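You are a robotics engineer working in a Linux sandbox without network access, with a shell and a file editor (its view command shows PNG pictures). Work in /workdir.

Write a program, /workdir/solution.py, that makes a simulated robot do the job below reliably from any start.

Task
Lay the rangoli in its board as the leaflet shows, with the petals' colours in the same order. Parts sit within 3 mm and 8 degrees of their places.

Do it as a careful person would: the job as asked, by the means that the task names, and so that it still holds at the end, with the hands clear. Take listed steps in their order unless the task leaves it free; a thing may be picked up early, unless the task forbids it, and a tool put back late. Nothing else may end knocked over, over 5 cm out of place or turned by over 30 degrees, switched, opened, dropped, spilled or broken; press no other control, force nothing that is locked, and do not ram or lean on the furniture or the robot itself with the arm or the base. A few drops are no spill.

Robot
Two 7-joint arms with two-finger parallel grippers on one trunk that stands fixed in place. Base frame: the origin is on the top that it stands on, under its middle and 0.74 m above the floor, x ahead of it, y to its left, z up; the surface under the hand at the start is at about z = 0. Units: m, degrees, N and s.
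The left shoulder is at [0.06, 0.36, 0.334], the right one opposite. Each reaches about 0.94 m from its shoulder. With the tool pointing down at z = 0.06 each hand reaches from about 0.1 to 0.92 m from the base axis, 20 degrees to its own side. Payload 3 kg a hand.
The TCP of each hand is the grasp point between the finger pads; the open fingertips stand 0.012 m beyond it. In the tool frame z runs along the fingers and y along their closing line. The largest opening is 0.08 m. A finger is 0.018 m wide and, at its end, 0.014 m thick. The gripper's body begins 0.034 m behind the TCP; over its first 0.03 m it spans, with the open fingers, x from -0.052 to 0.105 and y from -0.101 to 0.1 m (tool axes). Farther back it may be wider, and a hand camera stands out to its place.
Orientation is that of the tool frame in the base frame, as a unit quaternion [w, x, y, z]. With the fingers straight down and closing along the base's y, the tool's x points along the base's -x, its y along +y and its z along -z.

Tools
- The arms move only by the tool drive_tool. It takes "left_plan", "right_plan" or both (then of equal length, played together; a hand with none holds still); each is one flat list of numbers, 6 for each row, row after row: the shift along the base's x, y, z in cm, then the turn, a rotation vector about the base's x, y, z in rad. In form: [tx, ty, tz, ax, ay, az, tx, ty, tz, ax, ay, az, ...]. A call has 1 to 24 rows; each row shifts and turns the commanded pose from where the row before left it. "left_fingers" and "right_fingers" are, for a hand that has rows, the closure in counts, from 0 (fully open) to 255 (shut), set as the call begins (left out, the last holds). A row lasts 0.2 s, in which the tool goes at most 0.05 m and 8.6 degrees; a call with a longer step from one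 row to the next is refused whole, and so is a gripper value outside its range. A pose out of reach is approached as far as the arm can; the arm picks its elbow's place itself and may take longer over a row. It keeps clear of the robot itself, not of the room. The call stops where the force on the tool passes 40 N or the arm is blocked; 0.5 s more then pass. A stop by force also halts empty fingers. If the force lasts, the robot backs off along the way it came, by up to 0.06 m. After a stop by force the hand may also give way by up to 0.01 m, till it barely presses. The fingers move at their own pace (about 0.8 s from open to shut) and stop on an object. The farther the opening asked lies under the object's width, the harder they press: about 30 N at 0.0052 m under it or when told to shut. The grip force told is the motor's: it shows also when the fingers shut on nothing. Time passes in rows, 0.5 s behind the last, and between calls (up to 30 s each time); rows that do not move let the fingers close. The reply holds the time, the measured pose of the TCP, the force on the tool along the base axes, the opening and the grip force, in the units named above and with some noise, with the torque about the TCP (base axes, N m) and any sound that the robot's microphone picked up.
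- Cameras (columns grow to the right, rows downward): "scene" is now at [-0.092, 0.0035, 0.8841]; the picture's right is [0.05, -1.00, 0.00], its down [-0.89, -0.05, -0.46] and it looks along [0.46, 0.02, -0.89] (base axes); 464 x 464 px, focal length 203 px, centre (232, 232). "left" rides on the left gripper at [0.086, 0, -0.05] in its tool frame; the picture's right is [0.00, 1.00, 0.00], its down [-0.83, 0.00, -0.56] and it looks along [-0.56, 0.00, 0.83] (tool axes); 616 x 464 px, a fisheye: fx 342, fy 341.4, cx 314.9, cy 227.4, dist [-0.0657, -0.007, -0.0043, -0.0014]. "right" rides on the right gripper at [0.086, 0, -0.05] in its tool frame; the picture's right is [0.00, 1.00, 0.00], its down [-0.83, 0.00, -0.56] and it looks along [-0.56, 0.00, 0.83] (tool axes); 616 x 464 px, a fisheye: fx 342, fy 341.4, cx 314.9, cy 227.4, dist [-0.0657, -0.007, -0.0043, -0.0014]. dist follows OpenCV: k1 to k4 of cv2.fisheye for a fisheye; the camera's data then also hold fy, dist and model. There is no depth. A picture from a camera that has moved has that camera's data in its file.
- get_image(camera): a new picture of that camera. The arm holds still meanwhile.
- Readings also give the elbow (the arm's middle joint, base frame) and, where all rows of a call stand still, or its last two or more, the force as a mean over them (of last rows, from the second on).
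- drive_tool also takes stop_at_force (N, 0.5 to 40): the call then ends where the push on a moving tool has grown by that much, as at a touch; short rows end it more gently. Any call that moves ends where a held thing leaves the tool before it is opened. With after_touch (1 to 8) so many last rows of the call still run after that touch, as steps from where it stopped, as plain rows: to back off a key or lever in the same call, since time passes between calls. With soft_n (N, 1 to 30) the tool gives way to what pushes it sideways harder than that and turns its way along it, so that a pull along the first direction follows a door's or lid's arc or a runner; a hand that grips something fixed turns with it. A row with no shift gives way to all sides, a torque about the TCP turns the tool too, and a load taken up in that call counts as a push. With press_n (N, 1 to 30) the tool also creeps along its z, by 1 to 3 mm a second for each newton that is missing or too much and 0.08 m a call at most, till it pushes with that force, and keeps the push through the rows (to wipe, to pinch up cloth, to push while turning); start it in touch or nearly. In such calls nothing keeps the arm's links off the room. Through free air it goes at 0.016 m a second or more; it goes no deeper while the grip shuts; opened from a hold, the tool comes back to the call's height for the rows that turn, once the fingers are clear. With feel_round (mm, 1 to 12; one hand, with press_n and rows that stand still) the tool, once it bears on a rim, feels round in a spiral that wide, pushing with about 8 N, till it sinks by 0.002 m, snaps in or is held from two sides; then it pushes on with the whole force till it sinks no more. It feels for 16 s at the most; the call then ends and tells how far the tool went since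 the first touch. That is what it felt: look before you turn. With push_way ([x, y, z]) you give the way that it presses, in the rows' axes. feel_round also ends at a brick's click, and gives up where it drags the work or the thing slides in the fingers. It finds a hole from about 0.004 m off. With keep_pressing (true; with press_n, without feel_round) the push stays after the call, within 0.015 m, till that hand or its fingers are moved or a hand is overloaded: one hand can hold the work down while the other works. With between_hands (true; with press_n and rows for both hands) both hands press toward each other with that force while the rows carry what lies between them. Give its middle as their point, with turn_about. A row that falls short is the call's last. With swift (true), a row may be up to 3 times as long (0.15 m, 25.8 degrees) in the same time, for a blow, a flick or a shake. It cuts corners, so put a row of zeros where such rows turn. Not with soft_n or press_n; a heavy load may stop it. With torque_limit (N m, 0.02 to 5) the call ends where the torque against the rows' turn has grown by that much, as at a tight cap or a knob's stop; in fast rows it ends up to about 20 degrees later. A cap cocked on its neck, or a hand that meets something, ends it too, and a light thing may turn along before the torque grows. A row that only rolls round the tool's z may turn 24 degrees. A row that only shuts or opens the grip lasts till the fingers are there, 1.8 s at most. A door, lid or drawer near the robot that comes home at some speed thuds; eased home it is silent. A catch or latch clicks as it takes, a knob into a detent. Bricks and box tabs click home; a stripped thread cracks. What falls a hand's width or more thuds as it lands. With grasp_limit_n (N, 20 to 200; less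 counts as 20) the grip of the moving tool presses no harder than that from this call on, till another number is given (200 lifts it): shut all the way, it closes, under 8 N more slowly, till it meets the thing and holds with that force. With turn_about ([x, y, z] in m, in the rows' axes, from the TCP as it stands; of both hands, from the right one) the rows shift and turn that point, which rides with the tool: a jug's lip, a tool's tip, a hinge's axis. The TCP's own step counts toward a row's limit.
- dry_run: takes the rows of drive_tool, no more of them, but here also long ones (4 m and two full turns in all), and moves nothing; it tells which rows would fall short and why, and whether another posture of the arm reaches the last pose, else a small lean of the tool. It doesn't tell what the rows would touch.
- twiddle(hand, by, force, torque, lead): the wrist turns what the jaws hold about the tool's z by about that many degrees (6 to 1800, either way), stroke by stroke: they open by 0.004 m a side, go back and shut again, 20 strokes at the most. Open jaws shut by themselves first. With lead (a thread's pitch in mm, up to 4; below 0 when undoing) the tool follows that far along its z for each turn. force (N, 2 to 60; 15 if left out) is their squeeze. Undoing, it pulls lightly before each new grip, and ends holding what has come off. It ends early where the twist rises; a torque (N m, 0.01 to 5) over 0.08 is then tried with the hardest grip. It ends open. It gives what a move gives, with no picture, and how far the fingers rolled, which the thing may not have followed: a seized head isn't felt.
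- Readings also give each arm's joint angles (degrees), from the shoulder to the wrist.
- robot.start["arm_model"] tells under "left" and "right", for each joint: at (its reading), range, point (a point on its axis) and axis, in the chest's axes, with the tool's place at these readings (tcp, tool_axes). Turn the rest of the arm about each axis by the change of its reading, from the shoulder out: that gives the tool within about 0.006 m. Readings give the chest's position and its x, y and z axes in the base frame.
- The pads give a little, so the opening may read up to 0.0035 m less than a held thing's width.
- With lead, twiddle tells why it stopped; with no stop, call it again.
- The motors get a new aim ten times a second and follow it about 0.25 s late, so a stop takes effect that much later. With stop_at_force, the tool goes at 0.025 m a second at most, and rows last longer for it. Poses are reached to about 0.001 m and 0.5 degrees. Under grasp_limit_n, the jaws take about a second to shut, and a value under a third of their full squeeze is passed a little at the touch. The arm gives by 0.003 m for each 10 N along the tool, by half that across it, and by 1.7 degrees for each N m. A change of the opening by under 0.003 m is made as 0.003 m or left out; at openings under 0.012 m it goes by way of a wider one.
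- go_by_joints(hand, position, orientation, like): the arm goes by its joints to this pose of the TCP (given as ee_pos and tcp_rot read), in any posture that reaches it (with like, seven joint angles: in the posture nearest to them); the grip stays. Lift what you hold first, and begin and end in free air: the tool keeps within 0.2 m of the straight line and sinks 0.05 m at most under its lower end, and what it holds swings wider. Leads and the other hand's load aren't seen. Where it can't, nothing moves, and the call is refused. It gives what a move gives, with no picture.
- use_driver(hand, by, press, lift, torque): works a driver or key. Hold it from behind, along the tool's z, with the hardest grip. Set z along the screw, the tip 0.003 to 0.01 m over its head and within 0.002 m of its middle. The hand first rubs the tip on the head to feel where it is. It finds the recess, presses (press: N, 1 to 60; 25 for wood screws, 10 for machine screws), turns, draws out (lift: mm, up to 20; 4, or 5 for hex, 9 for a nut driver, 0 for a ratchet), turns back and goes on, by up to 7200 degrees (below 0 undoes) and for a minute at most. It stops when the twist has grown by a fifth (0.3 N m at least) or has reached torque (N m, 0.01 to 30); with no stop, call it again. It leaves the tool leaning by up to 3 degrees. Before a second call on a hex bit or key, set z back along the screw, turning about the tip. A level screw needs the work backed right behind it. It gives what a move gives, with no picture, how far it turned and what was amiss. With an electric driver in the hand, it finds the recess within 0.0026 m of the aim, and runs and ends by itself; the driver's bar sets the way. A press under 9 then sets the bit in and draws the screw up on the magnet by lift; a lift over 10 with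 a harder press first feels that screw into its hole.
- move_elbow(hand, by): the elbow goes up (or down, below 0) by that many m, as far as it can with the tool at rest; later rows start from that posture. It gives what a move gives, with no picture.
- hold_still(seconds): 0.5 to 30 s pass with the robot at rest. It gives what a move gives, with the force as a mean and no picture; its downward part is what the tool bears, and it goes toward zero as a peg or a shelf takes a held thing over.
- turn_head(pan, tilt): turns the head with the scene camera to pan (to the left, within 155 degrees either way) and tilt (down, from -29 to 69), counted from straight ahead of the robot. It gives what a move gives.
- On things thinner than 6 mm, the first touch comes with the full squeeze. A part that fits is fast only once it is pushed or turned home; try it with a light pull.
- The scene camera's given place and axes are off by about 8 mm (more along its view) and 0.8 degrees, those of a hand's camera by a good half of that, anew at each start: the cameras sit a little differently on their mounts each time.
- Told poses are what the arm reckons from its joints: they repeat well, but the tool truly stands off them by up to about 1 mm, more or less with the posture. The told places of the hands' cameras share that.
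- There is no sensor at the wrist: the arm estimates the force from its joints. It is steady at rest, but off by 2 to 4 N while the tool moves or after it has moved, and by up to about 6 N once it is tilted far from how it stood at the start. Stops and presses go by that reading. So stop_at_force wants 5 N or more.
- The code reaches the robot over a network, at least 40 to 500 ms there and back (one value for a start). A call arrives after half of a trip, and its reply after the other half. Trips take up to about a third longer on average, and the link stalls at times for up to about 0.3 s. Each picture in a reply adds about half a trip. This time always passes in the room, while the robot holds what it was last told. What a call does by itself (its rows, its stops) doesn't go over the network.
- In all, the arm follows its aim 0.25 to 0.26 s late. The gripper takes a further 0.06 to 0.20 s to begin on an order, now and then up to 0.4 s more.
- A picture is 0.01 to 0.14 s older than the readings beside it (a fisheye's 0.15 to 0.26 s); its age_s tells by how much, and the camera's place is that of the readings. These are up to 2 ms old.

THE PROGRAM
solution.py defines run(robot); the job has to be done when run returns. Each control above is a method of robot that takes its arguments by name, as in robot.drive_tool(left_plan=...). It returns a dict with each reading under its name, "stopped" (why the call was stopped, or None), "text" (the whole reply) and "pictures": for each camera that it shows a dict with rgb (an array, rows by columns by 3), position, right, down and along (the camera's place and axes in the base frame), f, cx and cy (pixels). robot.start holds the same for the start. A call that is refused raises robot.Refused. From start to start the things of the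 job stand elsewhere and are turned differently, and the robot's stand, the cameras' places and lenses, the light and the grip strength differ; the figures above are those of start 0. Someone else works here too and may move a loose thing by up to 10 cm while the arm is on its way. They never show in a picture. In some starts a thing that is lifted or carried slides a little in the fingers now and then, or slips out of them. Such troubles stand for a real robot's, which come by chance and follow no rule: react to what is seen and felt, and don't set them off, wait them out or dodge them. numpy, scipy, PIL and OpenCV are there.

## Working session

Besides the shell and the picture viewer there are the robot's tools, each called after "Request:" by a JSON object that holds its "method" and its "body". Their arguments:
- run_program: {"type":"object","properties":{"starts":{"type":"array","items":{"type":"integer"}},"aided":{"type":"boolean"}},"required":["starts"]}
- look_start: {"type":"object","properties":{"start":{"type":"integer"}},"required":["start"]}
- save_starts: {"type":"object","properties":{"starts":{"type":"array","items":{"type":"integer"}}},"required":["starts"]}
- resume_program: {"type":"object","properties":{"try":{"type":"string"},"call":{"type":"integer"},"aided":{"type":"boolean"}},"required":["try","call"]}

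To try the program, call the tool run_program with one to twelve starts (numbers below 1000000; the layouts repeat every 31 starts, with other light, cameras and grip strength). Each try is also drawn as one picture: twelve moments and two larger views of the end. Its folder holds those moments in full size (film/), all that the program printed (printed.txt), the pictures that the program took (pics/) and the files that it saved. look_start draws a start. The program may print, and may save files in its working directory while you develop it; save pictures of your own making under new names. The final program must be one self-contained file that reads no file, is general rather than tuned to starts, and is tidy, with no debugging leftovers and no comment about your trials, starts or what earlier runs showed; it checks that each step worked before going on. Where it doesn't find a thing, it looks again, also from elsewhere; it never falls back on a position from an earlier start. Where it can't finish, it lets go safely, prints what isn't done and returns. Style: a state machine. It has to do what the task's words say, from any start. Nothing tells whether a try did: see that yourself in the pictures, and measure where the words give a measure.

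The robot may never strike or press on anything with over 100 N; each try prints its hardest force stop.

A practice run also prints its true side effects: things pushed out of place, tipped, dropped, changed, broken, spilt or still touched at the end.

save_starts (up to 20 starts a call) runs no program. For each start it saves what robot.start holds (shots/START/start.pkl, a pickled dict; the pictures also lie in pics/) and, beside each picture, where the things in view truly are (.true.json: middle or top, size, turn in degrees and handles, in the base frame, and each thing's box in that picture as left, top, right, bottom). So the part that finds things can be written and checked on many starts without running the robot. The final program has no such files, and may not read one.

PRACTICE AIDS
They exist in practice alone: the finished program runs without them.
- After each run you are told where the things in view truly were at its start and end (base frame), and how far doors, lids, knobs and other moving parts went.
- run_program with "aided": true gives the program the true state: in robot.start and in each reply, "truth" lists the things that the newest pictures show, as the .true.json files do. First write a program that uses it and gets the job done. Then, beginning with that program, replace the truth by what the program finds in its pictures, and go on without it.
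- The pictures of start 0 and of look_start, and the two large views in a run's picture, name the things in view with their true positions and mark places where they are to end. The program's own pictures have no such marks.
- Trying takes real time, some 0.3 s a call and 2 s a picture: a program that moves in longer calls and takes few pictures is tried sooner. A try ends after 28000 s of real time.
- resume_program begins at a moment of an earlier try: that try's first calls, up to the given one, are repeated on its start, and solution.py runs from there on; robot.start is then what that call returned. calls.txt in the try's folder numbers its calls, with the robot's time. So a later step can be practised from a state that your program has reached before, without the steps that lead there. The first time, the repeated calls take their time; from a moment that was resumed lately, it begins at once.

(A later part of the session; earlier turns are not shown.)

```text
truly, at the start (base frame, m): rangoli board middle [0.362, -0.149, 0.012], turned 90.0 degrees; small yellow petal middle [0.218, -0.356, 0.01], turned 153.0 degrees; small green petal middle [0.318, -0.593, 0.01], turned -11.0 degrees; small yellow petal middle [0.323, -0.419, 0.01], turned 167.0 degrees; small green petal middle [0.434, -0.551, 0.01], turned 127.0 degrees; small yellow petal middle [0.407, -0.457, 0.01], turned -100.0 degrees; small green petal middle [0.245, -0.488, 0.01], turned 175.0 degrees; large pink petal middle [0.528, 0.174, 0.01], turned -125.0 degrees; large orange petal middle [0.143, 0.146, 0.01], turned -80.0 degrees; large blue petal middle [0.244, 0.338, 0.01], turned -21.0 degrees; large pink petal middle [0.501, 0.076, 0.01], turned 127.0 degrees; large orange petal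 middle [0.396, 0.323, 0.01], turned 30.0 degrees; large blue petal middle [0.289, 0.062, 0.01], turned 33.0 degrees; lamp dish middle [0.472, -0.387, 0.01], turned 98.0 degrees; tea light middle [0.497, -0.514, 0.017], turned -164.0 degrees; leaflet middle [0.642, -0.193, 0.133], turned -90.0 degrees
truly, at the end (base frame, m): rangoli board middle [0.362, -0.149, 0.012], turned 90.0 degrees; small yellow petal middle [0.311, -0.119, 0.027], turned 150.0 degrees; small green petal middle [0.413, -0.179, 0.027], turned -30.0 degrees; small yellow petal middle [0.362, -0.21, 0.027], turned -90.0 degrees; small green petal middle [0.362, -0.09, 0.027], turned 90.0 degrees; small yellow petal middle [0.414, -0.119, 0.027], turned 30.0 degrees; small green petal middle [0.239, -0.493, 0.011], turned 158.0 degrees; large pink petal middle [0.528, 0.174, 0.01], turned -125.0 degrees; large orange petal middle [0.143, 0.146, 0.01], turned -80.0 degrees; large blue petal middle [0.244, 0.338, 0.01], turned -21.0 degrees; large pink petal middle [0.501, 0.076, 0.01], turned 127.0 degrees; large orange petal middle [0.396, 0.323, 0.01], turned 30.0 degrees; large blue petal middle [0.289, 0.062, 0.01], turned 33.0 degrees; lamp dish middle [0.361, -0.149, 0.027], turned 134.0 degrees; tea light middle [0.361, -0.149, 0.048], turned -113.0 degrees
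The leaflet's petals, anticlockwise: green, yellow, green, yellow, green, yellow, orange, blue, pink, orange, blue, pink
To be laid: red lamp dish, white tea light, green small petal, green small petal, yellow small petal, green small petal, yellow small petal, yellow small petal, blue large petal, orange large petal, pink large petal, pink large petal, orange large petal, blue large petal
Laid: the red lamp dish in the middle
Laid: the white tea light in the middle
Laid: the green small petal at 120 degrees
Laid: the yellow small petal at 60 degrees
Laid: the green small petal at 0 degrees
Laid: the yellow small petal at 180 degrees
The yellow small petal is not where it was
The green small petal has slipped out of the fingers
The yellow small petal has to be taken in another way
The yellow small petal has been set aside for a better grip
Laid: the yellow small petal at -60 degrees
To be laid: orange large petal, pink large petal, orange large petal, blue large petal, pink large petal, blue large petal
To be laid: orange large petal, pink large petal, orange large petal, pink large petal, blue large petal, blue large petal
To be laid: orange large petal, pink large petal, blue large petal, blue large petal, pink large petal, orange large petal
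To be laid: orange large petal, pink large petal, blue large petal, blue large petal, pink large petal, orange large petal
Giving up: a part is missing or out of reach
Not laid: green small petal at -120 degrees, orange large petal at 30 degrees, blue large petal at 90 degrees, pink large petal at 150 degrees, orange large petal at -150 degrees, blue large petal at -90 degrees, pink large petal at -30 degrees

start 35: the program ran to its end; ended at 599 s after 348 calls; force stops 0; side effects: none; picture: runs/019_start35/film.png
truly, at the start (base frame, m): rangoli board middle [0.324, -0.114, 0.012], turned -89.0 degrees; small yellow petal middle [0.327, -0.374, 0.01], turned -133.0 degrees; small green petal middle [0.473, -0.467, 0.01], turned 128.0 degrees; small yellow petal middle [0.237, -0.435, 0.01], turned -9.0 degrees; small yellow petal middle [0.363, -0.313, 0.01], turned -160.0 degrees; small green petal middle [0.417, -0.403, 0.01], turned 32.0 degrees; large pink petal middle [0.356, 0.105, 0.01], turned -40.0 degrees; large orange petal middle [0.269, 0.169, 0.01], turned 121.0 degrees; large blue petal middle [0.161, 0.148, 0.01], turned 50.0 degrees; large pink petal middle [0.464, 0.319, 0.01], turned 161.0 degrees; large orange petal middle [0.244, 0.281, 0.01], turned -149.0 degrees; large blue petal middle [0.545, 0.2, 0.01], turned -34.0 degrees; lamp dish middle [0.46, -0.334, 0.01], turned -99.0 degrees; tea light middle [0.123, -0.25, 0.017], turned -113.0 degrees; leaflet middle [0.626, -0.137, 0.133], turned -90.0 degrees; notebook middle [0.61, -0.64, 0.007], turned -107.0 degrees
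truly, at the end (base frame, m): rangoli board middle [0.324, -0.114, 0.012], turned -89.0 degrees; small yellow petal middle [0.375, -0.082, 0.027], turned 31.0 degrees; small green petal middle [0.323, -0.054, 0.027], turned 91.0 degrees; small yellow petal middle [0.272, -0.085, 0.027], turned 151.0 degrees; small green petal middle [0.273, -0.144, 0.027], turned -149.0 degrees; small yellow petal middle [0.325, -0.174, 0.027], turned -89.0 degrees; small green petal middle [0.376, -0.142, 0.027], turned -29.0 degrees; large pink petal middle [0.378, -0.204, 0.027], turned -59.0 degrees; large orange petal middle [0.429, -0.112, 0.027], turned 1.0 degrees; large blue petal middle [0.375, -0.022, 0.027], turned 61.0 degrees; large pink petal middle [0.269, -0.023, 0.027], turned 121.0 degrees; large orange petal middle [0.218, -0.116, 0.027], turned -179.0 degrees; large blue petal middle [0.273, -0.207, 0.027], turned -119.0 degrees; lamp dish middle [0.325, -0.114, 0.027], turned -98.0 degrees; tea light middle [0.325, -0.114, 0.048], turned 104.0 degrees
The leaflet's petals, anticlockwise: green, yellow, green, yellow, green, yellow, orange, blue, pink, orange, blue, pink
To be laid: green small petal, green small petal, yellow small petal, yellow small petal, white tea light, yellow small petal, red lamp dish, green small petal, blue large petal, pink large petal, blue large petal, pink large petal, orange large petal, orange large petal
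Laid: the red lamp dish in the middle
The white tea light has been set aside for a better grip
Laid: the white tea light in the middle
Laid: the yellow small petal at -60 degrees
Laid: the yellow small petal at 60 degrees
Laid: the green small petal at 120 degrees
Laid: the green small petal at 0 degrees
The green small petal has been set aside for a better grip
Laid: the green small petal at -120 degrees
The yellow small petal has been set aside for a better grip
Laid: the yellow small petal at 180 degrees
Laid: the blue large petal at -90 degrees
Laid: the pink large petal at -30 degrees
Laid: the pink large petal at 150 degrees
Laid: the blue large petal at 90 degrees
Laid: the orange large petal at 30 degrees
Laid: the orange large petal at -150 degrees
The rangoli is laid

start 36: the program ran to its end; ended at 603 s after 332 calls; force stops 0; side effects: none; picture: runs/019_start36/film.png
truly, at the start (base frame, m): rangoli board middle [0.365, -0.25, 0.012], turned -90.0 degrees; small yellow petal middle [0.376, -0.68, 0.01], turned -167.0 degrees; small green petal middle [0.399, -0.479, 0.01], turned 97.0 degrees; small yellow petal middle [0.366, -0.549, 0.01], turned -65.0 degrees; small green petal middle [0.116, -0.621, 0.01], turned 30.0 degrees; small yellow petal middle [0.302, -0.503, 0.01], turned 154.0 degrees; small green petal middle [0.191, -0.623, 0.01], turned -3.0 degrees; large pink petal middle [0.294, 0.11, 0.01], turned 171.0 degrees; large orange petal middle [0.273, -0.032, 0.01], turned 65.0 degrees; large blue petal middle [0.154, 0.025, 0.01], turned -139.0 degrees; large pink petal middle [0.576, 0.078, 0.01], turned -96.0 degrees; large orange petal middle [0.439, 0.134, 0.01], turned 153.0 degrees; large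 blue petal middle [0.369, -0.004, 0.01], turned -43.0 degrees; lamp dish middle [0.446, -0.607, 0.01], turned -68.0 degrees; tea light middle [0.613, -0.49, 0.017], turned 147.0 degrees; leaflet middle [0.681, -0.204, 0.133], turned -88.0 degrees
truly, at the end (base frame, m): rangoli board middle [0.365, -0.25, 0.012], turned -90.0 degrees; small yellow petal middle [0.416, -0.221, 0.027], turned 30.0 degrees; small green petal middle [0.364, -0.191, 0.027], turned 91.0 degrees; small yellow petal middle [0.365, -0.31, 0.027], turned -90.0 degrees; small green petal middle [0.416, -0.28, 0.027], turned -30.0 degrees; small yellow petal middle [0.314, -0.22, 0.027], turned 150.0 degrees; small green petal middle [0.314, -0.28, 0.027], turned -149.0 degrees; large pink petal middle [0.417, -0.341, 0.027], turned -60.0 degrees; large orange petal middle [0.471, -0.25, 0.027], turned 0.0 degrees; large blue petal middle [0.313, -0.341, 0.027], turned -120.0 degrees; large pink petal middle [0.312, -0.159, 0.027], turned 120.0 degrees; large orange petal middle [0.26, -0.25, 0.027], turned -180.0 degrees; large blue petal middle [0.417, -0.159, 0.027], turned 60.0 degrees; lamp dish middle [0.365, -0.25, 0.027], turned -33.0 degrees; tea light middle [0.365, -0.249, 0.048], turned 131.0 degrees
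The leaflet's petals, anticlockwise: green, yellow, green, yellow, green, yellow, orange, blue, pink, orange, blue, pink
To be laid: red lamp dish, white tea light, green small petal, green small petal, green small petal, yellow small petal, yellow small petal, yellow small petal, orange large petal, blue large petal, blue large petal, orange large petal, pink large petal, pink large petal
Laid: the red lamp dish in the middle
Laid: the white tea light in the middle
Laid: the yellow small petal at 60 degrees
Laid: the green small petal at 120 degrees
The green small petal has to be taken in another way
The yellow small petal has caught on something
Laid: the yellow small petal at -60 degrees
The green small petal at 0 degrees is not seen to lie right
Laid: the green small petal at 0 degrees
The yellow small petal is not where it was
Laid: the yellow small petal at 180 degrees
Laid: the green small petal at -120 degrees
Laid: the orange large petal at 30 degrees
Laid: the blue large petal at 90 degrees
Laid: the pink large petal at 150 degrees
Laid: the orange large petal at -150 degrees
Laid: the blue large petal at -90 degrees
Laid: the pink large petal at -30 degrees
The rangoli is laid

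start 37: the program ran to its end; ended at 671 s after 353 calls; force stops 0; side effects: none; picture: runs/019_start37/film.png
truly, at the start (base frame, m): rangoli board middle [0.355, -0.022, 0.012], turned 90.0 degrees; small yellow petal middle [0.198, -0.411, 0.01], turned 168.0 degrees; small green petal middle [0.456, -0.236, 0.01], turned 12.0 degrees; small yellow petal middle [0.363, -0.447, 0.01], turned 37.0 degrees; small green petal middle [0.457, -0.462, 0.01], turned 147.0 degrees; small yellow petal middle [0.305, -0.337, 0.01], turned 117.0 degrees; small green petal middle [0.519, -0.259, 0.01], turned 21.0 degrees; large pink petal middle [0.389, 0.391, 0.01], turned 128.0 degrees; large orange petal middle [0.409, 0.259, 0.01], turned -108.0 degrees; large blue petal middle [0.295, 0.38, 0.01], turned -115.0 degrees; large pink petal middle [0.545, 0.269, 0.01], turned 2.0 degrees; large orange petal middle [0.188, 0.242, 0.01], turned -164.0 degrees; large blue petal middle [0.331, 0.219, 0.01], turned 101.0 degrees; lamp dish middle [0.436, -0.333, 0.01], turned -57.0 degrees; tea light middle [0.149, -0.207, 0.017], turned -96.0 degrees; leaflet middle [0.669, -0.153, 0.133], turned -92.0 degrees
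truly, at the end (base frame, m): rangoli board middle [0.355, -0.022, 0.012], turned 90.0 degrees; small yellow petal middle [0.355, -0.083, 0.027], turned -90.0 degrees; small green petal middle [0.406, -0.052, 0.027], turned -30.0 degrees; small yellow petal middle [0.303, 0.006, 0.027], turned 150.0 degrees; small green petal middle [0.355, 0.037, 0.027], turned 91.0 degrees; small yellow petal middle [0.406, 0.008, 0.027], turned 30.0 degrees; small green petal middle [0.304, -0.053, 0.027], turned -149.0 degrees; large pink petal middle [0.408, -0.114, 0.027], turned -60.0 degrees; large orange petal middle [0.461, -0.022, 0.027], turned 0.0 degrees; large blue petal middle [0.303, -0.114, 0.027], turned -120.0 degrees; large pink petal middle [0.302, 0.069, 0.027], turned 120.0 degrees; large orange petal middle [0.25, -0.023, 0.027], turned -179.0 degrees; large blue petal middle [0.407, 0.068, 0.027], turned 60.0 degrees; lamp dish middle [0.356, -0.021, 0.027], turned -42.0 degrees; tea light middle [0.356, -0.021, 0.048], turned -68.0 degrees; blue mould cover middle [0.285, -1.07, 0.011], turned -90.0 degrees
The leaflet's petals, anticlockwise: green, yellow, green, yellow, green, yellow, orange, blue, pink, orange, blue, pink
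To be laid: green small petal, green small petal, red lamp dish, white tea light, green small petal, yellow small petal, yellow small petal, yellow small petal, pink large petal, orange large petal, orange large petal, blue large petal, blue large petal, pink large petal
Laid: the red lamp dish in the middle
Laid: the white tea light in the middle
Laid: the green small petal at 0 degrees
Laid: the yellow small petal at 60 degrees
Laid: the green small petal at -120 degrees
Laid: the green small petal at 120 degrees
Laid: the yellow small petal at 180 degrees
The yellow small petal has been set aside for a better grip
Laid: the yellow small petal at -60 degrees
Laid: the blue large petal at 90 degrees
Laid: the orange large petal at 30 degrees
Laid: the pink large petal at 150 degrees
Laid: the blue large petal at -90 degrees
The white tea light has caught on something
The white tea light has caught on something
Laid: the white tea light in the middle
Laid: the pink large petal at -30 degrees
Laid: the white tea light in the middle
Laid: the orange large petal at -150 degrees
The rangoli is laid

start 38: the program ran to its end; ended at 506 s after 328 calls; force stops 0; side effects: none; picture: runs/019_start38/film.png
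truly, at the start (base frame, m): rangoli board middle [0.403, -0.16, 0.012], turned -89.0 degrees; small yellow petal middle [0.149, -0.514, 0.01], turned -130.0 degrees; small green petal middle [0.466, -0.443, 0.01], turned -150.0 degrees; small yellow petal middle [0.275, -0.588, 0.01], turned -7.0 degrees; small green petal middle [0.399, -0.449, 0.01], turned -147.0 degrees; small yellow petal middle [0.233, -0.369, 0.01], turned 22.0 degrees; small green petal middle [0.636, -0.43, 0.01], turned 31.0 degrees; large pink petal middle [0.293, 0.167, 0.01], turned -179.0 degrees; large orange petal middle [0.405, 0.066, 0.01], turned -159.0 degrees; large blue petal middle [0.071, 0.116, 0.01], turned -169.0 degrees; large pink petal middle [0.11, 0.04, 0.01], turned 0.0 degrees; large orange petal middle [0.404, 0.162, 0.01], turned 179.0 degrees; large blue petal middle [0.225, 0.333, 0.01], turned -136.0 degrees; lamp dish middle [0.287, -0.48, 0.01], turned 142.0 degrees; tea light middle [0.412, -0.38, 0.017], turned 46.0 degrees; leaflet middle [0.685, -0.139, 0.133], turned -90.0 degrees
truly, at the end (base frame, m): rangoli board middle [0.403, -0.16, 0.012], turned -89.0 degrees; small yellow petal middle [0.404, -0.22, 0.027], turned -89.0 degrees; small green petal middle [0.455, -0.19, 0.027], turned -30.0 degrees; small yellow petal middle [0.455, -0.13, 0.027], turned 31.0 degrees; small green petal middle [0.351, -0.19, 0.027], turned -150.0 degrees; small yellow petal middle [0.352, -0.132, 0.027], turned 150.0 degrees; small green petal middle [0.402, -0.101, 0.027], turned 91.0 degrees; large pink petal middle [0.35, -0.07, 0.027], turned 121.0 degrees; large orange petal middle [0.509, -0.159, 0.027], turned 0.0 degrees; large blue petal middle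 [0.352, -0.252, 0.027], turned -120.0 degrees; large pink petal middle [0.457, -0.251, 0.027], turned -59.0 degrees; large orange petal middle [0.298, -0.161, 0.027], turned -179.0 degrees; large blue petal middle [0.455, -0.069, 0.027], turned 60.0 degrees; lamp dish middle [0.403, -0.16, 0.027], turned 61.0 degrees; tea light middle [0.403, -0.16, 0.048], turned 86.0 degrees
The leaflet's petals, anticlockwise: green, yellow, green, yellow, green, yellow, orange, blue, pink, orange, blue, pink
To be laid: green small petal, green small petal, red lamp dish, green small petal, yellow small petal, yellow small petal, yellow small petal, white tea light, orange large petal, blue large petal, pink large petal, pink large petal, orange large petal, blue large petal
Laid: the red lamp dish in the middle
Laid: the white tea light in the middle
Laid: the green small petal at 0 degrees
Laid: the green small petal at 120 degrees
Laid: the green small petal at -120 degrees
Laid: the yellow small petal at 60 degrees
Laid: the yellow small petal at 180 degrees
The yellow small petal has been set aside for a better grip
Laid: the yellow small petal at -60 degrees
Laid: the pink large petal at 150 degrees
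Laid: the orange large petal at 30 degrees
Laid: the orange large petal at -150 degrees
Laid: the blue large petal at -90 degrees
Laid: the blue large petal at 90 degrees
The pink large petal has been set aside for a better grip
Laid: the pink large petal at -30 degrees
The rangoli is laid

start 39: the program ran to its end; ended at 752 s after 423 calls; force stops 0; side effects: none; picture: runs/019_start39/film.png
truly, at the start (base frame, m): rangoli board middle [0.231, -0.142, 0.012], turned 3.0 degrees; small yellow petal middle [0.45, -0.302, 0.01], turned -135.0 degrees; small yellow petal middle [0.392, -0.35, 0.01], turned 104.0 degrees; small green petal middle [0.225, -0.403, 0.01], turned -115.0 degrees; small yellow petal middle [0.277, -0.492, 0.01], turned -67.0 degrees; small green petal middle [0.517, -0.444, 0.01], turned 152.0 degrees; large pink petal middle [0.264, 0.243, 0.01], turned 120.0 degrees; large orange petal middle [0.128, 0.109, 0.01], turned 120.0 degrees; large blue petal middle [0.194, 0.265, 0.01], turned 91.0 degrees; large pink petal middle [0.425, 0.055, 0.01], turned 4.0 degrees; large orange petal middle [0.473, 0.139, 0.01], turned -84.0 degrees; large blue petal middle [0.277, 0.139, 0.01], turned -95.0 degrees; lamp dish middle [0.394, -0.575, 0.01], turned 80.0 degrees; tea light middle [0.288, -0.358, 0.017], turned -69.0 degrees; leaflet middle [0.633, -0.099, 0.133], turned -91.0 degrees; notebook middle [0.61, -0.64, 0.007], turned -107.0 degrees
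truly, at the end (base frame, m): rangoli board middle [0.231, -0.142, 0.012], turned 3.0 degrees; small yellow petal middle [0.203, -0.194, 0.027], turned -117.0 degrees; small green petal middle [0.263, -0.192, 0.027], turned -57.0 degrees; small yellow petal middle [0.29, -0.139, 0.027], turned 3.0 degrees; small green petal middle [0.172, -0.145, 0.027], turned -178.0 degrees; small yellow petal middle [0.198, -0.091, 0.027], turned 122.0 degrees; small green petal middle [0.258, -0.088, 0.027], turned 62.0 degrees; large pink petal middle [0.225, -0.037, 0.027], turned 93.0 degrees; large orange petal middle [0.137, -0.093, 0.027], turned 152.0 degrees; large blue petal middle [0.142, -0.198, 0.027], turned -148.0 degrees; large pink petal middle [0.235, -0.247, 0.027], turned -88.0 degrees; large orange petal middle [0.325, -0.19, 0.027], turned -27.0 degrees; large blue petal middle [0.32, -0.085, 0.027], turned 33.0 degrees; lamp dish middle [0.231, -0.141, 0.027], turned 127.0 degrees; tea light middle [0.231, -0.141, 0.048], turned -74.0 degrees
The leaflet's petals, anticlockwise: green, yellow, green, yellow, green, yellow, orange, blue, pink, orange, blue, pink
To be laid: orange large petal, red lamp dish, white tea light, green small petal, green small petal, yellow small petal, yellow small petal, yellow small petal, pink large petal, orange large petal, blue large petal, green small petal, blue large petal, pink large petal
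Laid: the red lamp dish in the middle
Laid: the white tea light in the middle
Laid: the yellow small petal at -60 degrees
Laid: the yellow small petal at 60 degrees
Laid: the green small petal at 120 degrees
The yellow small petal is not where it was
Laid: the yellow small petal at 180 degrees
The green small petal has been set aside for a better grip
Laid: the green small petal at -120 degrees
The hand cannot get to the green small petal
The green small petal has been set aside for a better grip
Laid: the green small petal at 0 degrees
Laid: the pink large petal at -30 degrees
Laid: the orange large petal at 30 degrees
Laid: the blue large petal at 90 degrees
Laid: the pink large petal at 150 degrees
The orange large petal has been set aside for a better grip
Laid: the orange large petal at -150 degrees
The blue large petal has been set aside for a better grip
Laid: the blue large petal at -90 degrees
The rangoli is laid

start 40: the program ran to its end; ended at 644 s after 355 calls; force stops 0; side effects: none; picture: runs/019_start40/film.png
truly, at the start (base frame, m): rangoli board middle [0.365, -0.25, 0.012], turned -90.0 degrees; small yellow petal middle [0.277, -0.476, 0.01], turned -134.0 degrees; small green petal middle [0.166, -0.205, 0.01], turned 157.0 degrees; small yellow petal middle [0.527, -0.529, 0.01], turned -60.0 degrees; small green petal middle [0.34, -0.598, 0.01], turned 21.0 degrees; small yellow petal middle [0.106, -0.539, 0.01], turned -88.0 degrees; small green petal middle [0.456, -0.536, 0.01], turned -41.0 degrees; large pink petal middle [0.117, -0.048, 0.01], turned -127.0 degrees; large orange petal middle [0.315, -0.047, 0.01], turned 152.0 degrees; large blue petal middle [0.369, 0.063, 0.01], turned -106.0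 degrees; large pink petal middle [0.523, 0.13, 0.01], turned -140.0 degrees; large orange petal middle [0.305, 0.131, 0.01], turned 86.0 degrees; large blue petal middle [0.479, 0.008, 0.01], turned 71.0 degrees; lamp dish middle [0.386, -0.742, 0.01], turned 14.0 degrees; tea light middle [0.38, -0.516, 0.017], turned -158.0 degrees; leaflet middle [0.667, -0.179, 0.133], turned -87.0 degrees
truly, at the end (base frame, m): rangoli board middle [0.365, -0.25, 0.012], turned -90.0 degrees; small yellow petal middle [0.365, -0.31, 0.027], turned -90.0 degrees; small green petal middle [0.314, -0.28, 0.027], turned -150.0 degrees; small yellow petal middle [0.416, -0.221, 0.027], turned 30.0 degrees; small green petal middle [0.417, -0.279, 0.027], turned -30.0 degrees; small yellow petal middle [0.271, -0.436, 0.01], turned -3.0 degrees; small green petal middle [0.365, -0.192, 0.027], turned 90.0 degrees; large pink petal middle [0.117, -0.048, 0.01], turned -127.0 degrees; large orange petal middle [0.315, -0.047, 0.01], turned 152.0 degrees; large blue petal middle [0.369, 0.063, 0.01], turned -106.0 degrees; large pink petal middle [0.523, 0.13, 0.01], turned -140.0 degrees; large orange petal middle [0.305, 0.131, 0.01], turned 86.0 degrees; large blue petal middle [0.479, 0.008, 0.01], turned 71.0 degrees; lamp dish middle [0.365, -0.25, 0.027], turned 59.0 degrees; tea light middle [0.365, -0.25, 0.048], turned -165.0 degrees
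The leaflet's petals, anticlockwise: green, yellow, green, yellow, green, yellow, orange, blue, pink, orange, blue, pink
To be laid: green small petal, yellow small petal, red lamp dish, white tea light, yellow small petal, yellow small petal, green small petal, blue large petal, blue large petal, pink large petal, green small petal, orange large petal, orange large petal, pink large petal
Laid: the red lamp dish in the middle
Laid: the white tea light in the middle
The yellow small petal has caught on something
Laid: the yellow small petal at 60 degrees
Laid: the green small petal at 120 degrees
Laid: the green small petal at 0 degrees
Laid: the yellow small petal at -60 degrees
The green small petal has been set aside for a better grip
Laid: the green small petal at -120 degrees
The yellow small petal has caught on something
The yellow small petal has caught on something
The yellow small petal has caught on something
The yellow small petal has caught on something
The yellow small petal has caught on something
The yellow small petal has caught on something
The yellow small petal has caught on something
The yellow small petal has caught on something
The yellow small petal has caught on something
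The yellow small petal has caught on something
The yellow small petal has caught on something
The yellow small petal has caught on something
The yellow small petal has caught on something
The yellow small petal has caught on something
The yellow small petal has caught on something
The yellow small petal has caught on something
The yellow small petal has caught on something
The yellow small petal has caught on something
The yellow small petal has caught on something
The yellow small petal has caught on something
The yellow small petal has caught on something
Giving up: there is no place to put the yellow small petal down
Not laid: yellow small petal at 180 degrees, orange large petal at 30 degrees, blue large petal at 90 degrees, pink large petal at 150 degrees, orange large petal at -150 degrees, blue large petal at -90 degrees, pink large petal at -30 degrees

start 41: the program ran to its end; ended at 558 s after 339 calls; force stops 0; side effects: none; picture: runs/019_start41/film.png
truly, at the start (base frame, m): rangoli board middle [0.373, -0.157, 0.012], turned -89.0 degrees; small yellow petal middle [0.176, -0.167, 0.01], turned 77.0 degrees; small green petal middle [0.5, -0.542, 0.01], turned 122.0 degrees; small yellow petal middle [0.388, -0.428, 0.01], turned 142.0 degrees; small yellow petal middle [0.578, -0.475, 0.01], turned -38.0 degrees; small green petal middle [0.417, -0.482, 0.01], turned -2.0 degrees; large pink petal middle [0.341, 0.339, 0.01], turned -20.0 degrees; large orange petal middle [0.453, 0.066, 0.01], turned 46.0 degrees; large blue petal middle [0.224, 0.247, 0.01], turned -15.0 degrees; large pink petal middle [0.527, 0.247, 0.01], turned 89.0 degrees; large orange petal middle [0.355, 0.089, 0.01], turned 170.0 degrees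; large blue petal middle [0.155, 0.07, 0.01], turned -130.0 degrees; lamp dish middle [0.225, -0.396, 0.01], turned -40.0 degrees; tea light middle [0.546, -0.372, 0.017], turned 98.0 degrees; leaflet middle [0.649, -0.103, 0.133], turned -89.0 degrees; notebook middle [0.66, -0.69, 0.007], turned -107.0 degrees
truly, at the end (base frame, m): rangoli board middle [0.373, -0.157, 0.012], turned -89.0 degrees; small yellow petal middle [0.32, -0.127, 0.027], turned 151.0 degrees; small green petal middle [0.424, -0.187, 0.027], turned -30.0 degrees; small yellow petal middle [0.373, -0.216, 0.027], turned -90.0 degrees; small green petal middle [0.322, -0.187, 0.027], turned -150.0 degrees; small yellow petal middle [0.424, -0.128, 0.027], turned 31.0 degrees; small green petal middle [0.373, -0.098, 0.027], turned 91.0 degrees; large pink petal middle [0.427, -0.249, 0.027], turned -59.0 degrees; large orange petal middle [0.479, -0.156, 0.027], turned 0.0 degrees; large blue petal middle [0.321, -0.25, 0.027], turned -120.0 degrees; large pink petal middle [0.319, -0.067, 0.027], turned 120.0 degrees; large orange petal middle [0.267, -0.159, 0.027], turned -179.0 degrees; large blue petal middle [0.424, -0.066, 0.027], turned 61.0 degrees; lamp dish middle [0.373, -0.157, 0.027], turned -106.0 degrees; tea light middle [0.372, -0.158, 0.048], turned 131.0 degrees
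The leaflet's petals, anticlockwise: green, yellow, green, yellow, green, yellow, orange, blue, pink, orange, blue, pink
To be laid: white tea light, orange large petal, red lamp dish, green small petal, green small petal, green small petal, yellow small petal, yellow small petal, orange large petal, blue large petal, blue large petal, yellow small petal, pink large petal, pink large petal
The red lamp dish has slipped out of the fingers
Laid: the red lamp dish in the middle
Laid: the white tea light in the middle
Laid: the yellow small petal at 60 degrees
The green small petal has slipped out of the fingers
Laid: the green small petal at 0 degrees
Laid: the green small petal at 120 degrees
Laid: the yellow small petal at 180 degrees
Laid: the yellow small petal at -60 degrees
The green small petal has been set aside for a better grip
Laid: the green small petal at -120 degrees
Laid: the orange large petal at 30 degrees
Laid: the blue large petal at 90 degrees
Laid: the pink large petal at 150 degrees
Laid: the orange large petal at -150 degrees
Laid: the pink large petal at -30 degrees
Laid: the blue large petal at -90 degrees
The rangoli is laid

start 42: the program ran to its end; ended at 556 s after 339 calls; force stops 0; side effects: none; picture: runs/019_start42/film.png
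truly, at the start (base frame, m): rangoli board middle [0.385, -0.065, 0.012], turned -88.0 degrees; small yellow petal middle [0.098, -0.243, 0.01], turned -162.0 degrees; small green petal middle [0.265, -0.37, 0.01], turned 21.0 degrees; small yellow petal middle [0.62, -0.325, 0.01], turned -106.0 degrees; small green petal middle [0.431, -0.434, 0.01], turned -61.0 degrees; small yellow petal middle [0.344, -0.31, 0.01], turned -119.0 degrees; small green petal middle [0.267, -0.273, 0.01], turned 138.0 degrees; large pink petal middle [0.515, 0.2, 0.01], turned -46.0 degrees; large orange petal middle [0.288, 0.354, 0.01], turned -76.0 degrees; large blue petal middle [0.289, 0.235, 0.01], turned 64.0 degrees; large pink petal middle [0.206, 0.304, 0.01], turned -133.0 degrees; large orange petal middle [0.192, 0.163, 0.01], turned -177.0 degrees; large blue petal middle [0.117, 0.006, 0.01], turned 85.0 degrees; lamp dish middle [0.459, -0.304, 0.01], turned 99.0 degrees; tea light middle [0.436, -0.506, 0.017], turned 39.0 degrees; leaflet middle [0.674, -0.046, 0.133], turned -88.0 degrees
truly, at the end (base frame, m): rangoli board middle [0.385, -0.065, 0.012], turned -88.0 degrees; small yellow petal middle [0.333, -0.038, 0.027], turned 152.0 degrees; small green petal middle [0.383, -0.006, 0.027], turned 92.0 degrees; small yellow petal middle [0.436, -0.034, 0.027], turned 32.0 degrees; small green petal middle [0.438, -0.093, 0.027], turned -28.0 degrees; small yellow petal middle [0.388, -0.125, 0.027], turned -88.0 degrees; small green petal middle [0.334, -0.097, 0.027], turned -148.0 degrees; large pink petal middle [0.442, -0.153, 0.027], turned -58.0 degrees; large orange petal middle [0.28, -0.07, 0.027], turned -177.0 degrees; large blue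 petal middle [0.434, 0.028, 0.027], turned 62.0 degrees; large pink petal middle [0.329, 0.024, 0.027], turned 122.0 degrees; large orange petal middle [0.49, -0.061, 0.027], turned 2.0 degrees; large blue petal middle [0.337, -0.158, 0.027], turned -118.0 degrees; lamp dish middle [0.384, -0.065, 0.027], turned 104.0 degrees; tea light middle [0.385, -0.065, 0.048], turned 96.0 degrees; blue mould cover middle [0.285, -1.07, 0.011], turned -90.0 degrees
The leaflet's petals, anticlockwise: green, yellow, green, yellow, green, yellow, orange, blue, pink, orange, blue, pink
To be laid: red lamp dish, yellow small petal, white tea light, green small petal, green small petal, green small petal, yellow small petal, yellow small petal, blue large petal, orange large petal, pink large petal, orange large petal, blue large petal, pink large petal
Laid: the red lamp dish in the middle
Laid: the white tea light in the middle
Laid: the yellow small petal at 60 degrees
Laid: the green small petal at 0 degrees
Laid: the yellow small petal at -60 degrees
The green small petal is not where it was
Laid: the green small petal at -120 degrees
Laid: the green small petal at 120 degrees
The yellow small petal has been set aside for a better grip
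Laid: the yellow small petal at 180 degrees
Laid: the pink large petal at -30 degrees
Laid: the blue large petal at 90 degrees
Laid: the orange large petal at 30 degrees
Laid: the orange large petal at -150 degrees
The pink large petal has been set aside for a better grip
Laid: the pink large petal at 150 degrees
The blue large petal has been set aside for a better grip
Laid: the blue large petal at -90 degrees
The rangoli is laid
```

```bash
cd /workdir; ls runs/019_start40 runs/019_start40/pics | head -20; wc -l runs/019_start40/calls.txt; sed -n '185,290p' runs/019_start40/calls.txt | cut -c1-150 | head -70
```

```text
runs/019_start40:
calls.txt
film
film.png
pics
printed.txt
solution.py

runs/019_start40/pics:
000_left.json
000_left.png
000_right.json
000_right.png
000_scene.json
000_scene.png
008_scene.json
008_scene.png
013_left.json
013_left.png
015_left.json
353 runs/019_start40/calls.txt
185 363.2 s drive_tool
186 364.6 s drive_tool
187 365.2 s get_image
188 375.2 s go_by_joints
189 378.1 s go_by_joints
190 380.4 s go_by_joints
191 382.7 s go_by_joints
192 383.3 s get_image
193 383.9 s dry_run
194 387.2 s drive_tool
195 388.9 s drive_tool
196 390.2 s drive_tool
197 392.4 s go_by_joints
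198 394.4 s go_by_joints
199 396.4 s go_by_joints
200 397.9 s go_by_joints
201 398.2 s dry_run
202 399.6 s drive_tool
203 402.1 s drive_tool
204 403.4 s hold_still
205 405.0 s drive_tool
206 406.4 s go_by_joints
207 406.7 s dry_run
208 408.1 s drive_tool
209 410.6 s drive_tool
210 411.9 s hold_still
211 413.5 s drive_tool
212 415.4 s go_by_joints
213 415.8 s dry_run
214 417.1 s drive_tool
215 419.8 s drive_tool
216 421.0 s hold_still
217 422.6 s drive_tool
218 424.0 s go_by_joints
219 424.2 s dry_run
220 425.6 s drive_tool
221 428.2 s drive_tool
222 429.6 s hold_still
223 431.9 s drive_tool
224 433.4 s go_by_joints
225 433.7 s dry_run
226 435.1 s drive_tool
227 437.7 s drive_tool
228 438.9 s hold_still
229 440.5 s drive_tool
230 442.7 s go_by_joints
231 443.0 s dry_run
232 444.6 s drive_tool
233 447.5 s drive_tool
234 448.8 s hold_still
235 451.1 s drive_tool
236 452.7 s go_by_joints
237 453.0 s dry_run
238 454.4 s drive_tool
239 457.1 s drive_tool
240 458.3 s hold_still
241 459.9 s drive_tool
242 461.5 s go_by_joints
243 461.8 s dry_run
244 463.3 s drive_tool
245 465.9 s drive_tool
246 467.1 s hold_still
247 468.7 s drive_tool
248 470.4 s go_by_joints
249 472.2 s go_by_joints
250 472.4 s dry_run
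251 473.9 s drive_tool
252 476.6 s drive_tool
253 477.8 s hold_still
254 479.4 s drive_tool
```

View /workdir/runs/019_start40/film.png

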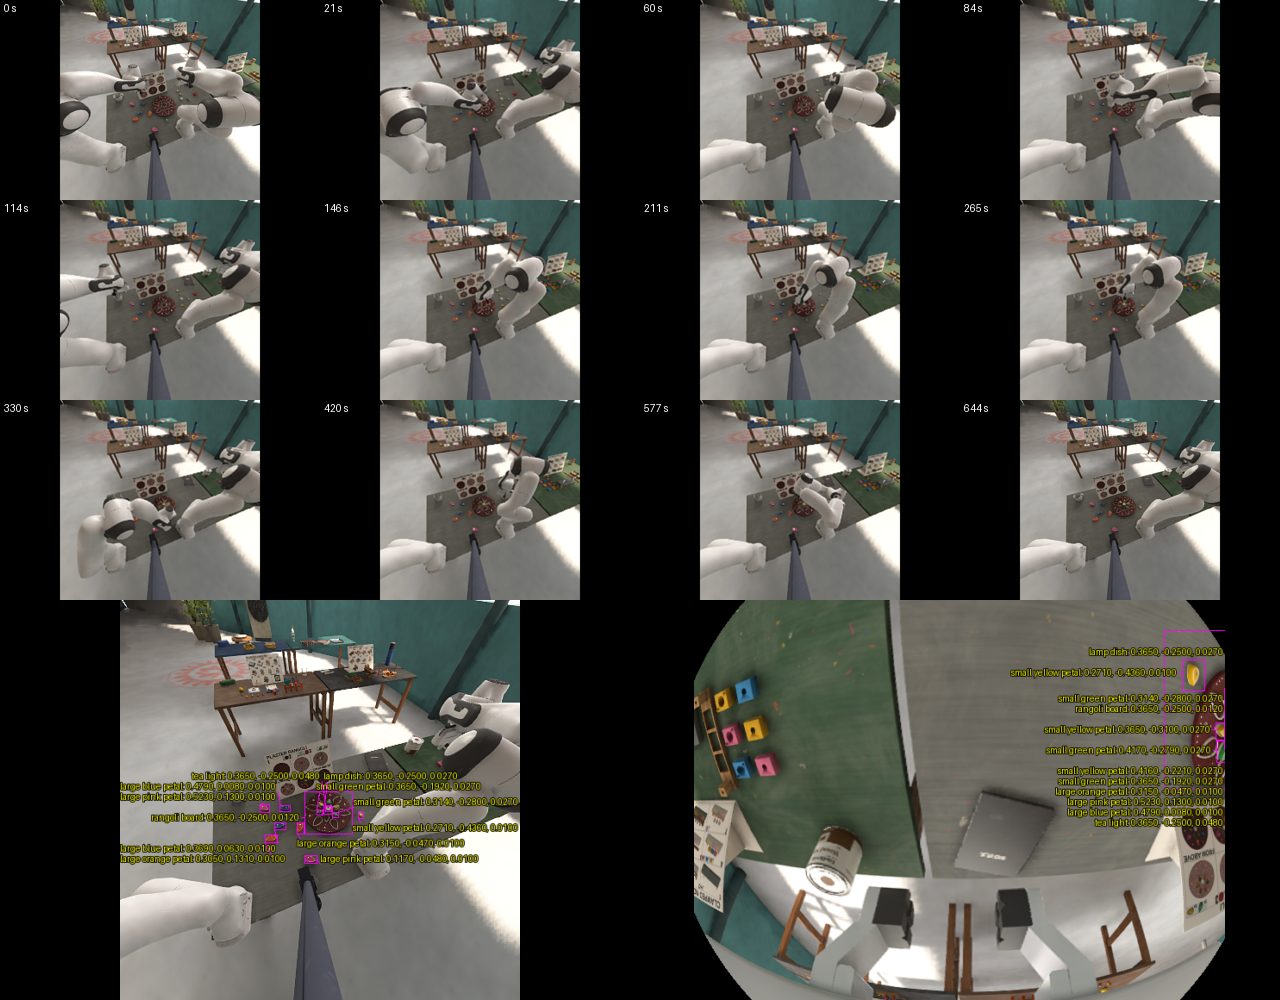

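```bash
cd /workdir; cat > solution.py <<'E'
def run(robot):
    s=robot.start
    print(s['text'][:1500])
    r=robot.get_image(camera='right')
    print([t for t in (r['truth']['things'] if isinstance(r['truth'],dict) else r['truth']) if 'yellow' in t['name']])
E
```

```text
(no output)
```

Request:
{"method": "resume_program", "body": {"try": "019_start40", "call": 203, "aided": true}}

```text
start 40: the program ran to its end; ended at 407 s after 1 calls; force stops 0; side effects: petal small is still touched; picture: runs/020_start40/film.png
truly, at the start (base frame, m): rangoli board middle [0.365, -0.25, 0.012], turned -90.0 degrees; small yellow petal middle [0.277, -0.476, 0.01], turned -134.0 degrees; small green petal middle [0.166, -0.205, 0.01], turned 157.0 degrees; small yellow petal middle [0.527, -0.529, 0.01], turned -60.0 degrees; small green petal middle [0.34, -0.598, 0.01], turned 21.0 degrees; small yellow petal middle [0.106, -0.539, 0.01], turned -88.0 degrees; small green petal middle [0.456, -0.536, 0.01], turned -41.0 degrees; large pink petal middle [0.117, -0.048, 0.01], turned -127.0 degrees; large orange petal middle [0.315, -0.047, 0.01], turned 152.0 degrees; large blue petal middle [0.369, 0.063, 0.01], turned -106.0 degrees; large pink petal middle [0.523, 0.13, 0.01], turned -140.0 degrees; large orange petal middle [0.305, 0.131, 0.01], turned 86.0 degrees; large blue petal middle [0.479, 0.008, 0.01], turned 71.0 degrees; lamp dish middle [0.386, -0.742, 0.01], turned 14.0 degrees; tea light middle [0.38, -0.516, 0.017], turned -158.0 degrees; leaflet middle [0.667, -0.179, 0.133], turned -87.0 degrees
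truly, at the end (base frame, m): rangoli board middle [0.365, -0.25, 0.012], turned -90.0 degrees; small green petal middle [0.314, -0.28, 0.027], turned -148.0 degrees; small yellow petal middle [0.416, -0.221, 0.027], turned 30.0 degrees; small yellow petal middle [0.414, -0.614, 0.01], turned -46.0 degrees; small green petal middle [0.365, -0.192, 0.027], turned 90.0 degrees; large pink petal middle [0.117, -0.048, 0.01], turned -127.0 degrees; large orange petal middle [0.315, -0.047, 0.01], turned 152.0 degrees; large blue petal middle [0.369, 0.063, 0.01], turned -106.0 degrees; large pink petal middle [0.523, 0.13, 0.01], turned -140.0 degrees; large orange petal middle [0.305, 0.131, 0.01], turned 86.0 degrees; large blue petal middle [0.479, 0.008, 0.01], turned 71.0 degrees; lamp dish middle [0.365, -0.25, 0.027], turned 59.0 degrees; tea light middle [0.365, -0.25, 0.048], turned -165.0 degrees; notebook middle [0.66, -0.79, 0.007], turned -107.0 degrees
clock: 406.8
left_ee_pos: [0.3206, 0.8537, 0.3862]
left_tcp_rot: [0.021, -0.013, 1.0, 0.012]
left_contact_force: [-0.6, 0.4, -0.6]
left_wrist_torque: [-0.01, -0.17, -0.06]
left_width: 0.031
left_grasp_force: 0.0
left_joint angles: [27.8, -20.8, -82.2, 112.0, -20.8, 69.6, -45.6]
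left_elbow: [0.008, 0.4801, 0.6331]
right_ee_pos: [0.4089, -0.6092, 0.0286]
right_tcp_rot: [-0.241, 0.35, 0.9, 0.095]
right_contact_force: [-0.6, -1.0, -1.8]
right_wrist_torque: [0.26, 0.16, -0.1]
right_width: 0.0228
right_grasp_force: 17.2
right_joint angles: [-36.0, 29.0, -0.5, 127.3, 4.2, 53.6, 2.7]
right_elbow: [0.2419, -0.493, 0.5701]
right joints allow a turn about the tool's z of: [150.0, -250.0]
chest position: [0.0002, 0.0, 0.3341]
chest axes: [[1.0, 0.0, 0.0], [0.0, 1.0, 0.0], [0.0, 0.0, 1.0]]
head pan, tilt: [-20.3, 55.6]
stopped in row 9 (right hand): the force on the tool changed by as much as was asked; the commanded pose now lies on the row's line, as far along as the tool got
[{'name': 'small yellow petal', 'centre': [0.416, -0.221, 0.027], 'size': [0.042, 0.024, 0.02], 'yaw': 30.0, 'tilt': 0, 'foot_top_z': [0.017, 0.037]}, {'name': 'small yellow petal', 'centre': [0.414, -0.614, 0.01], 'size': [0.042, 0.024, 0.02], 'yaw': -46.0, 'tilt': 0, 'foot_top_z': [0.0, 0.02]}]
```

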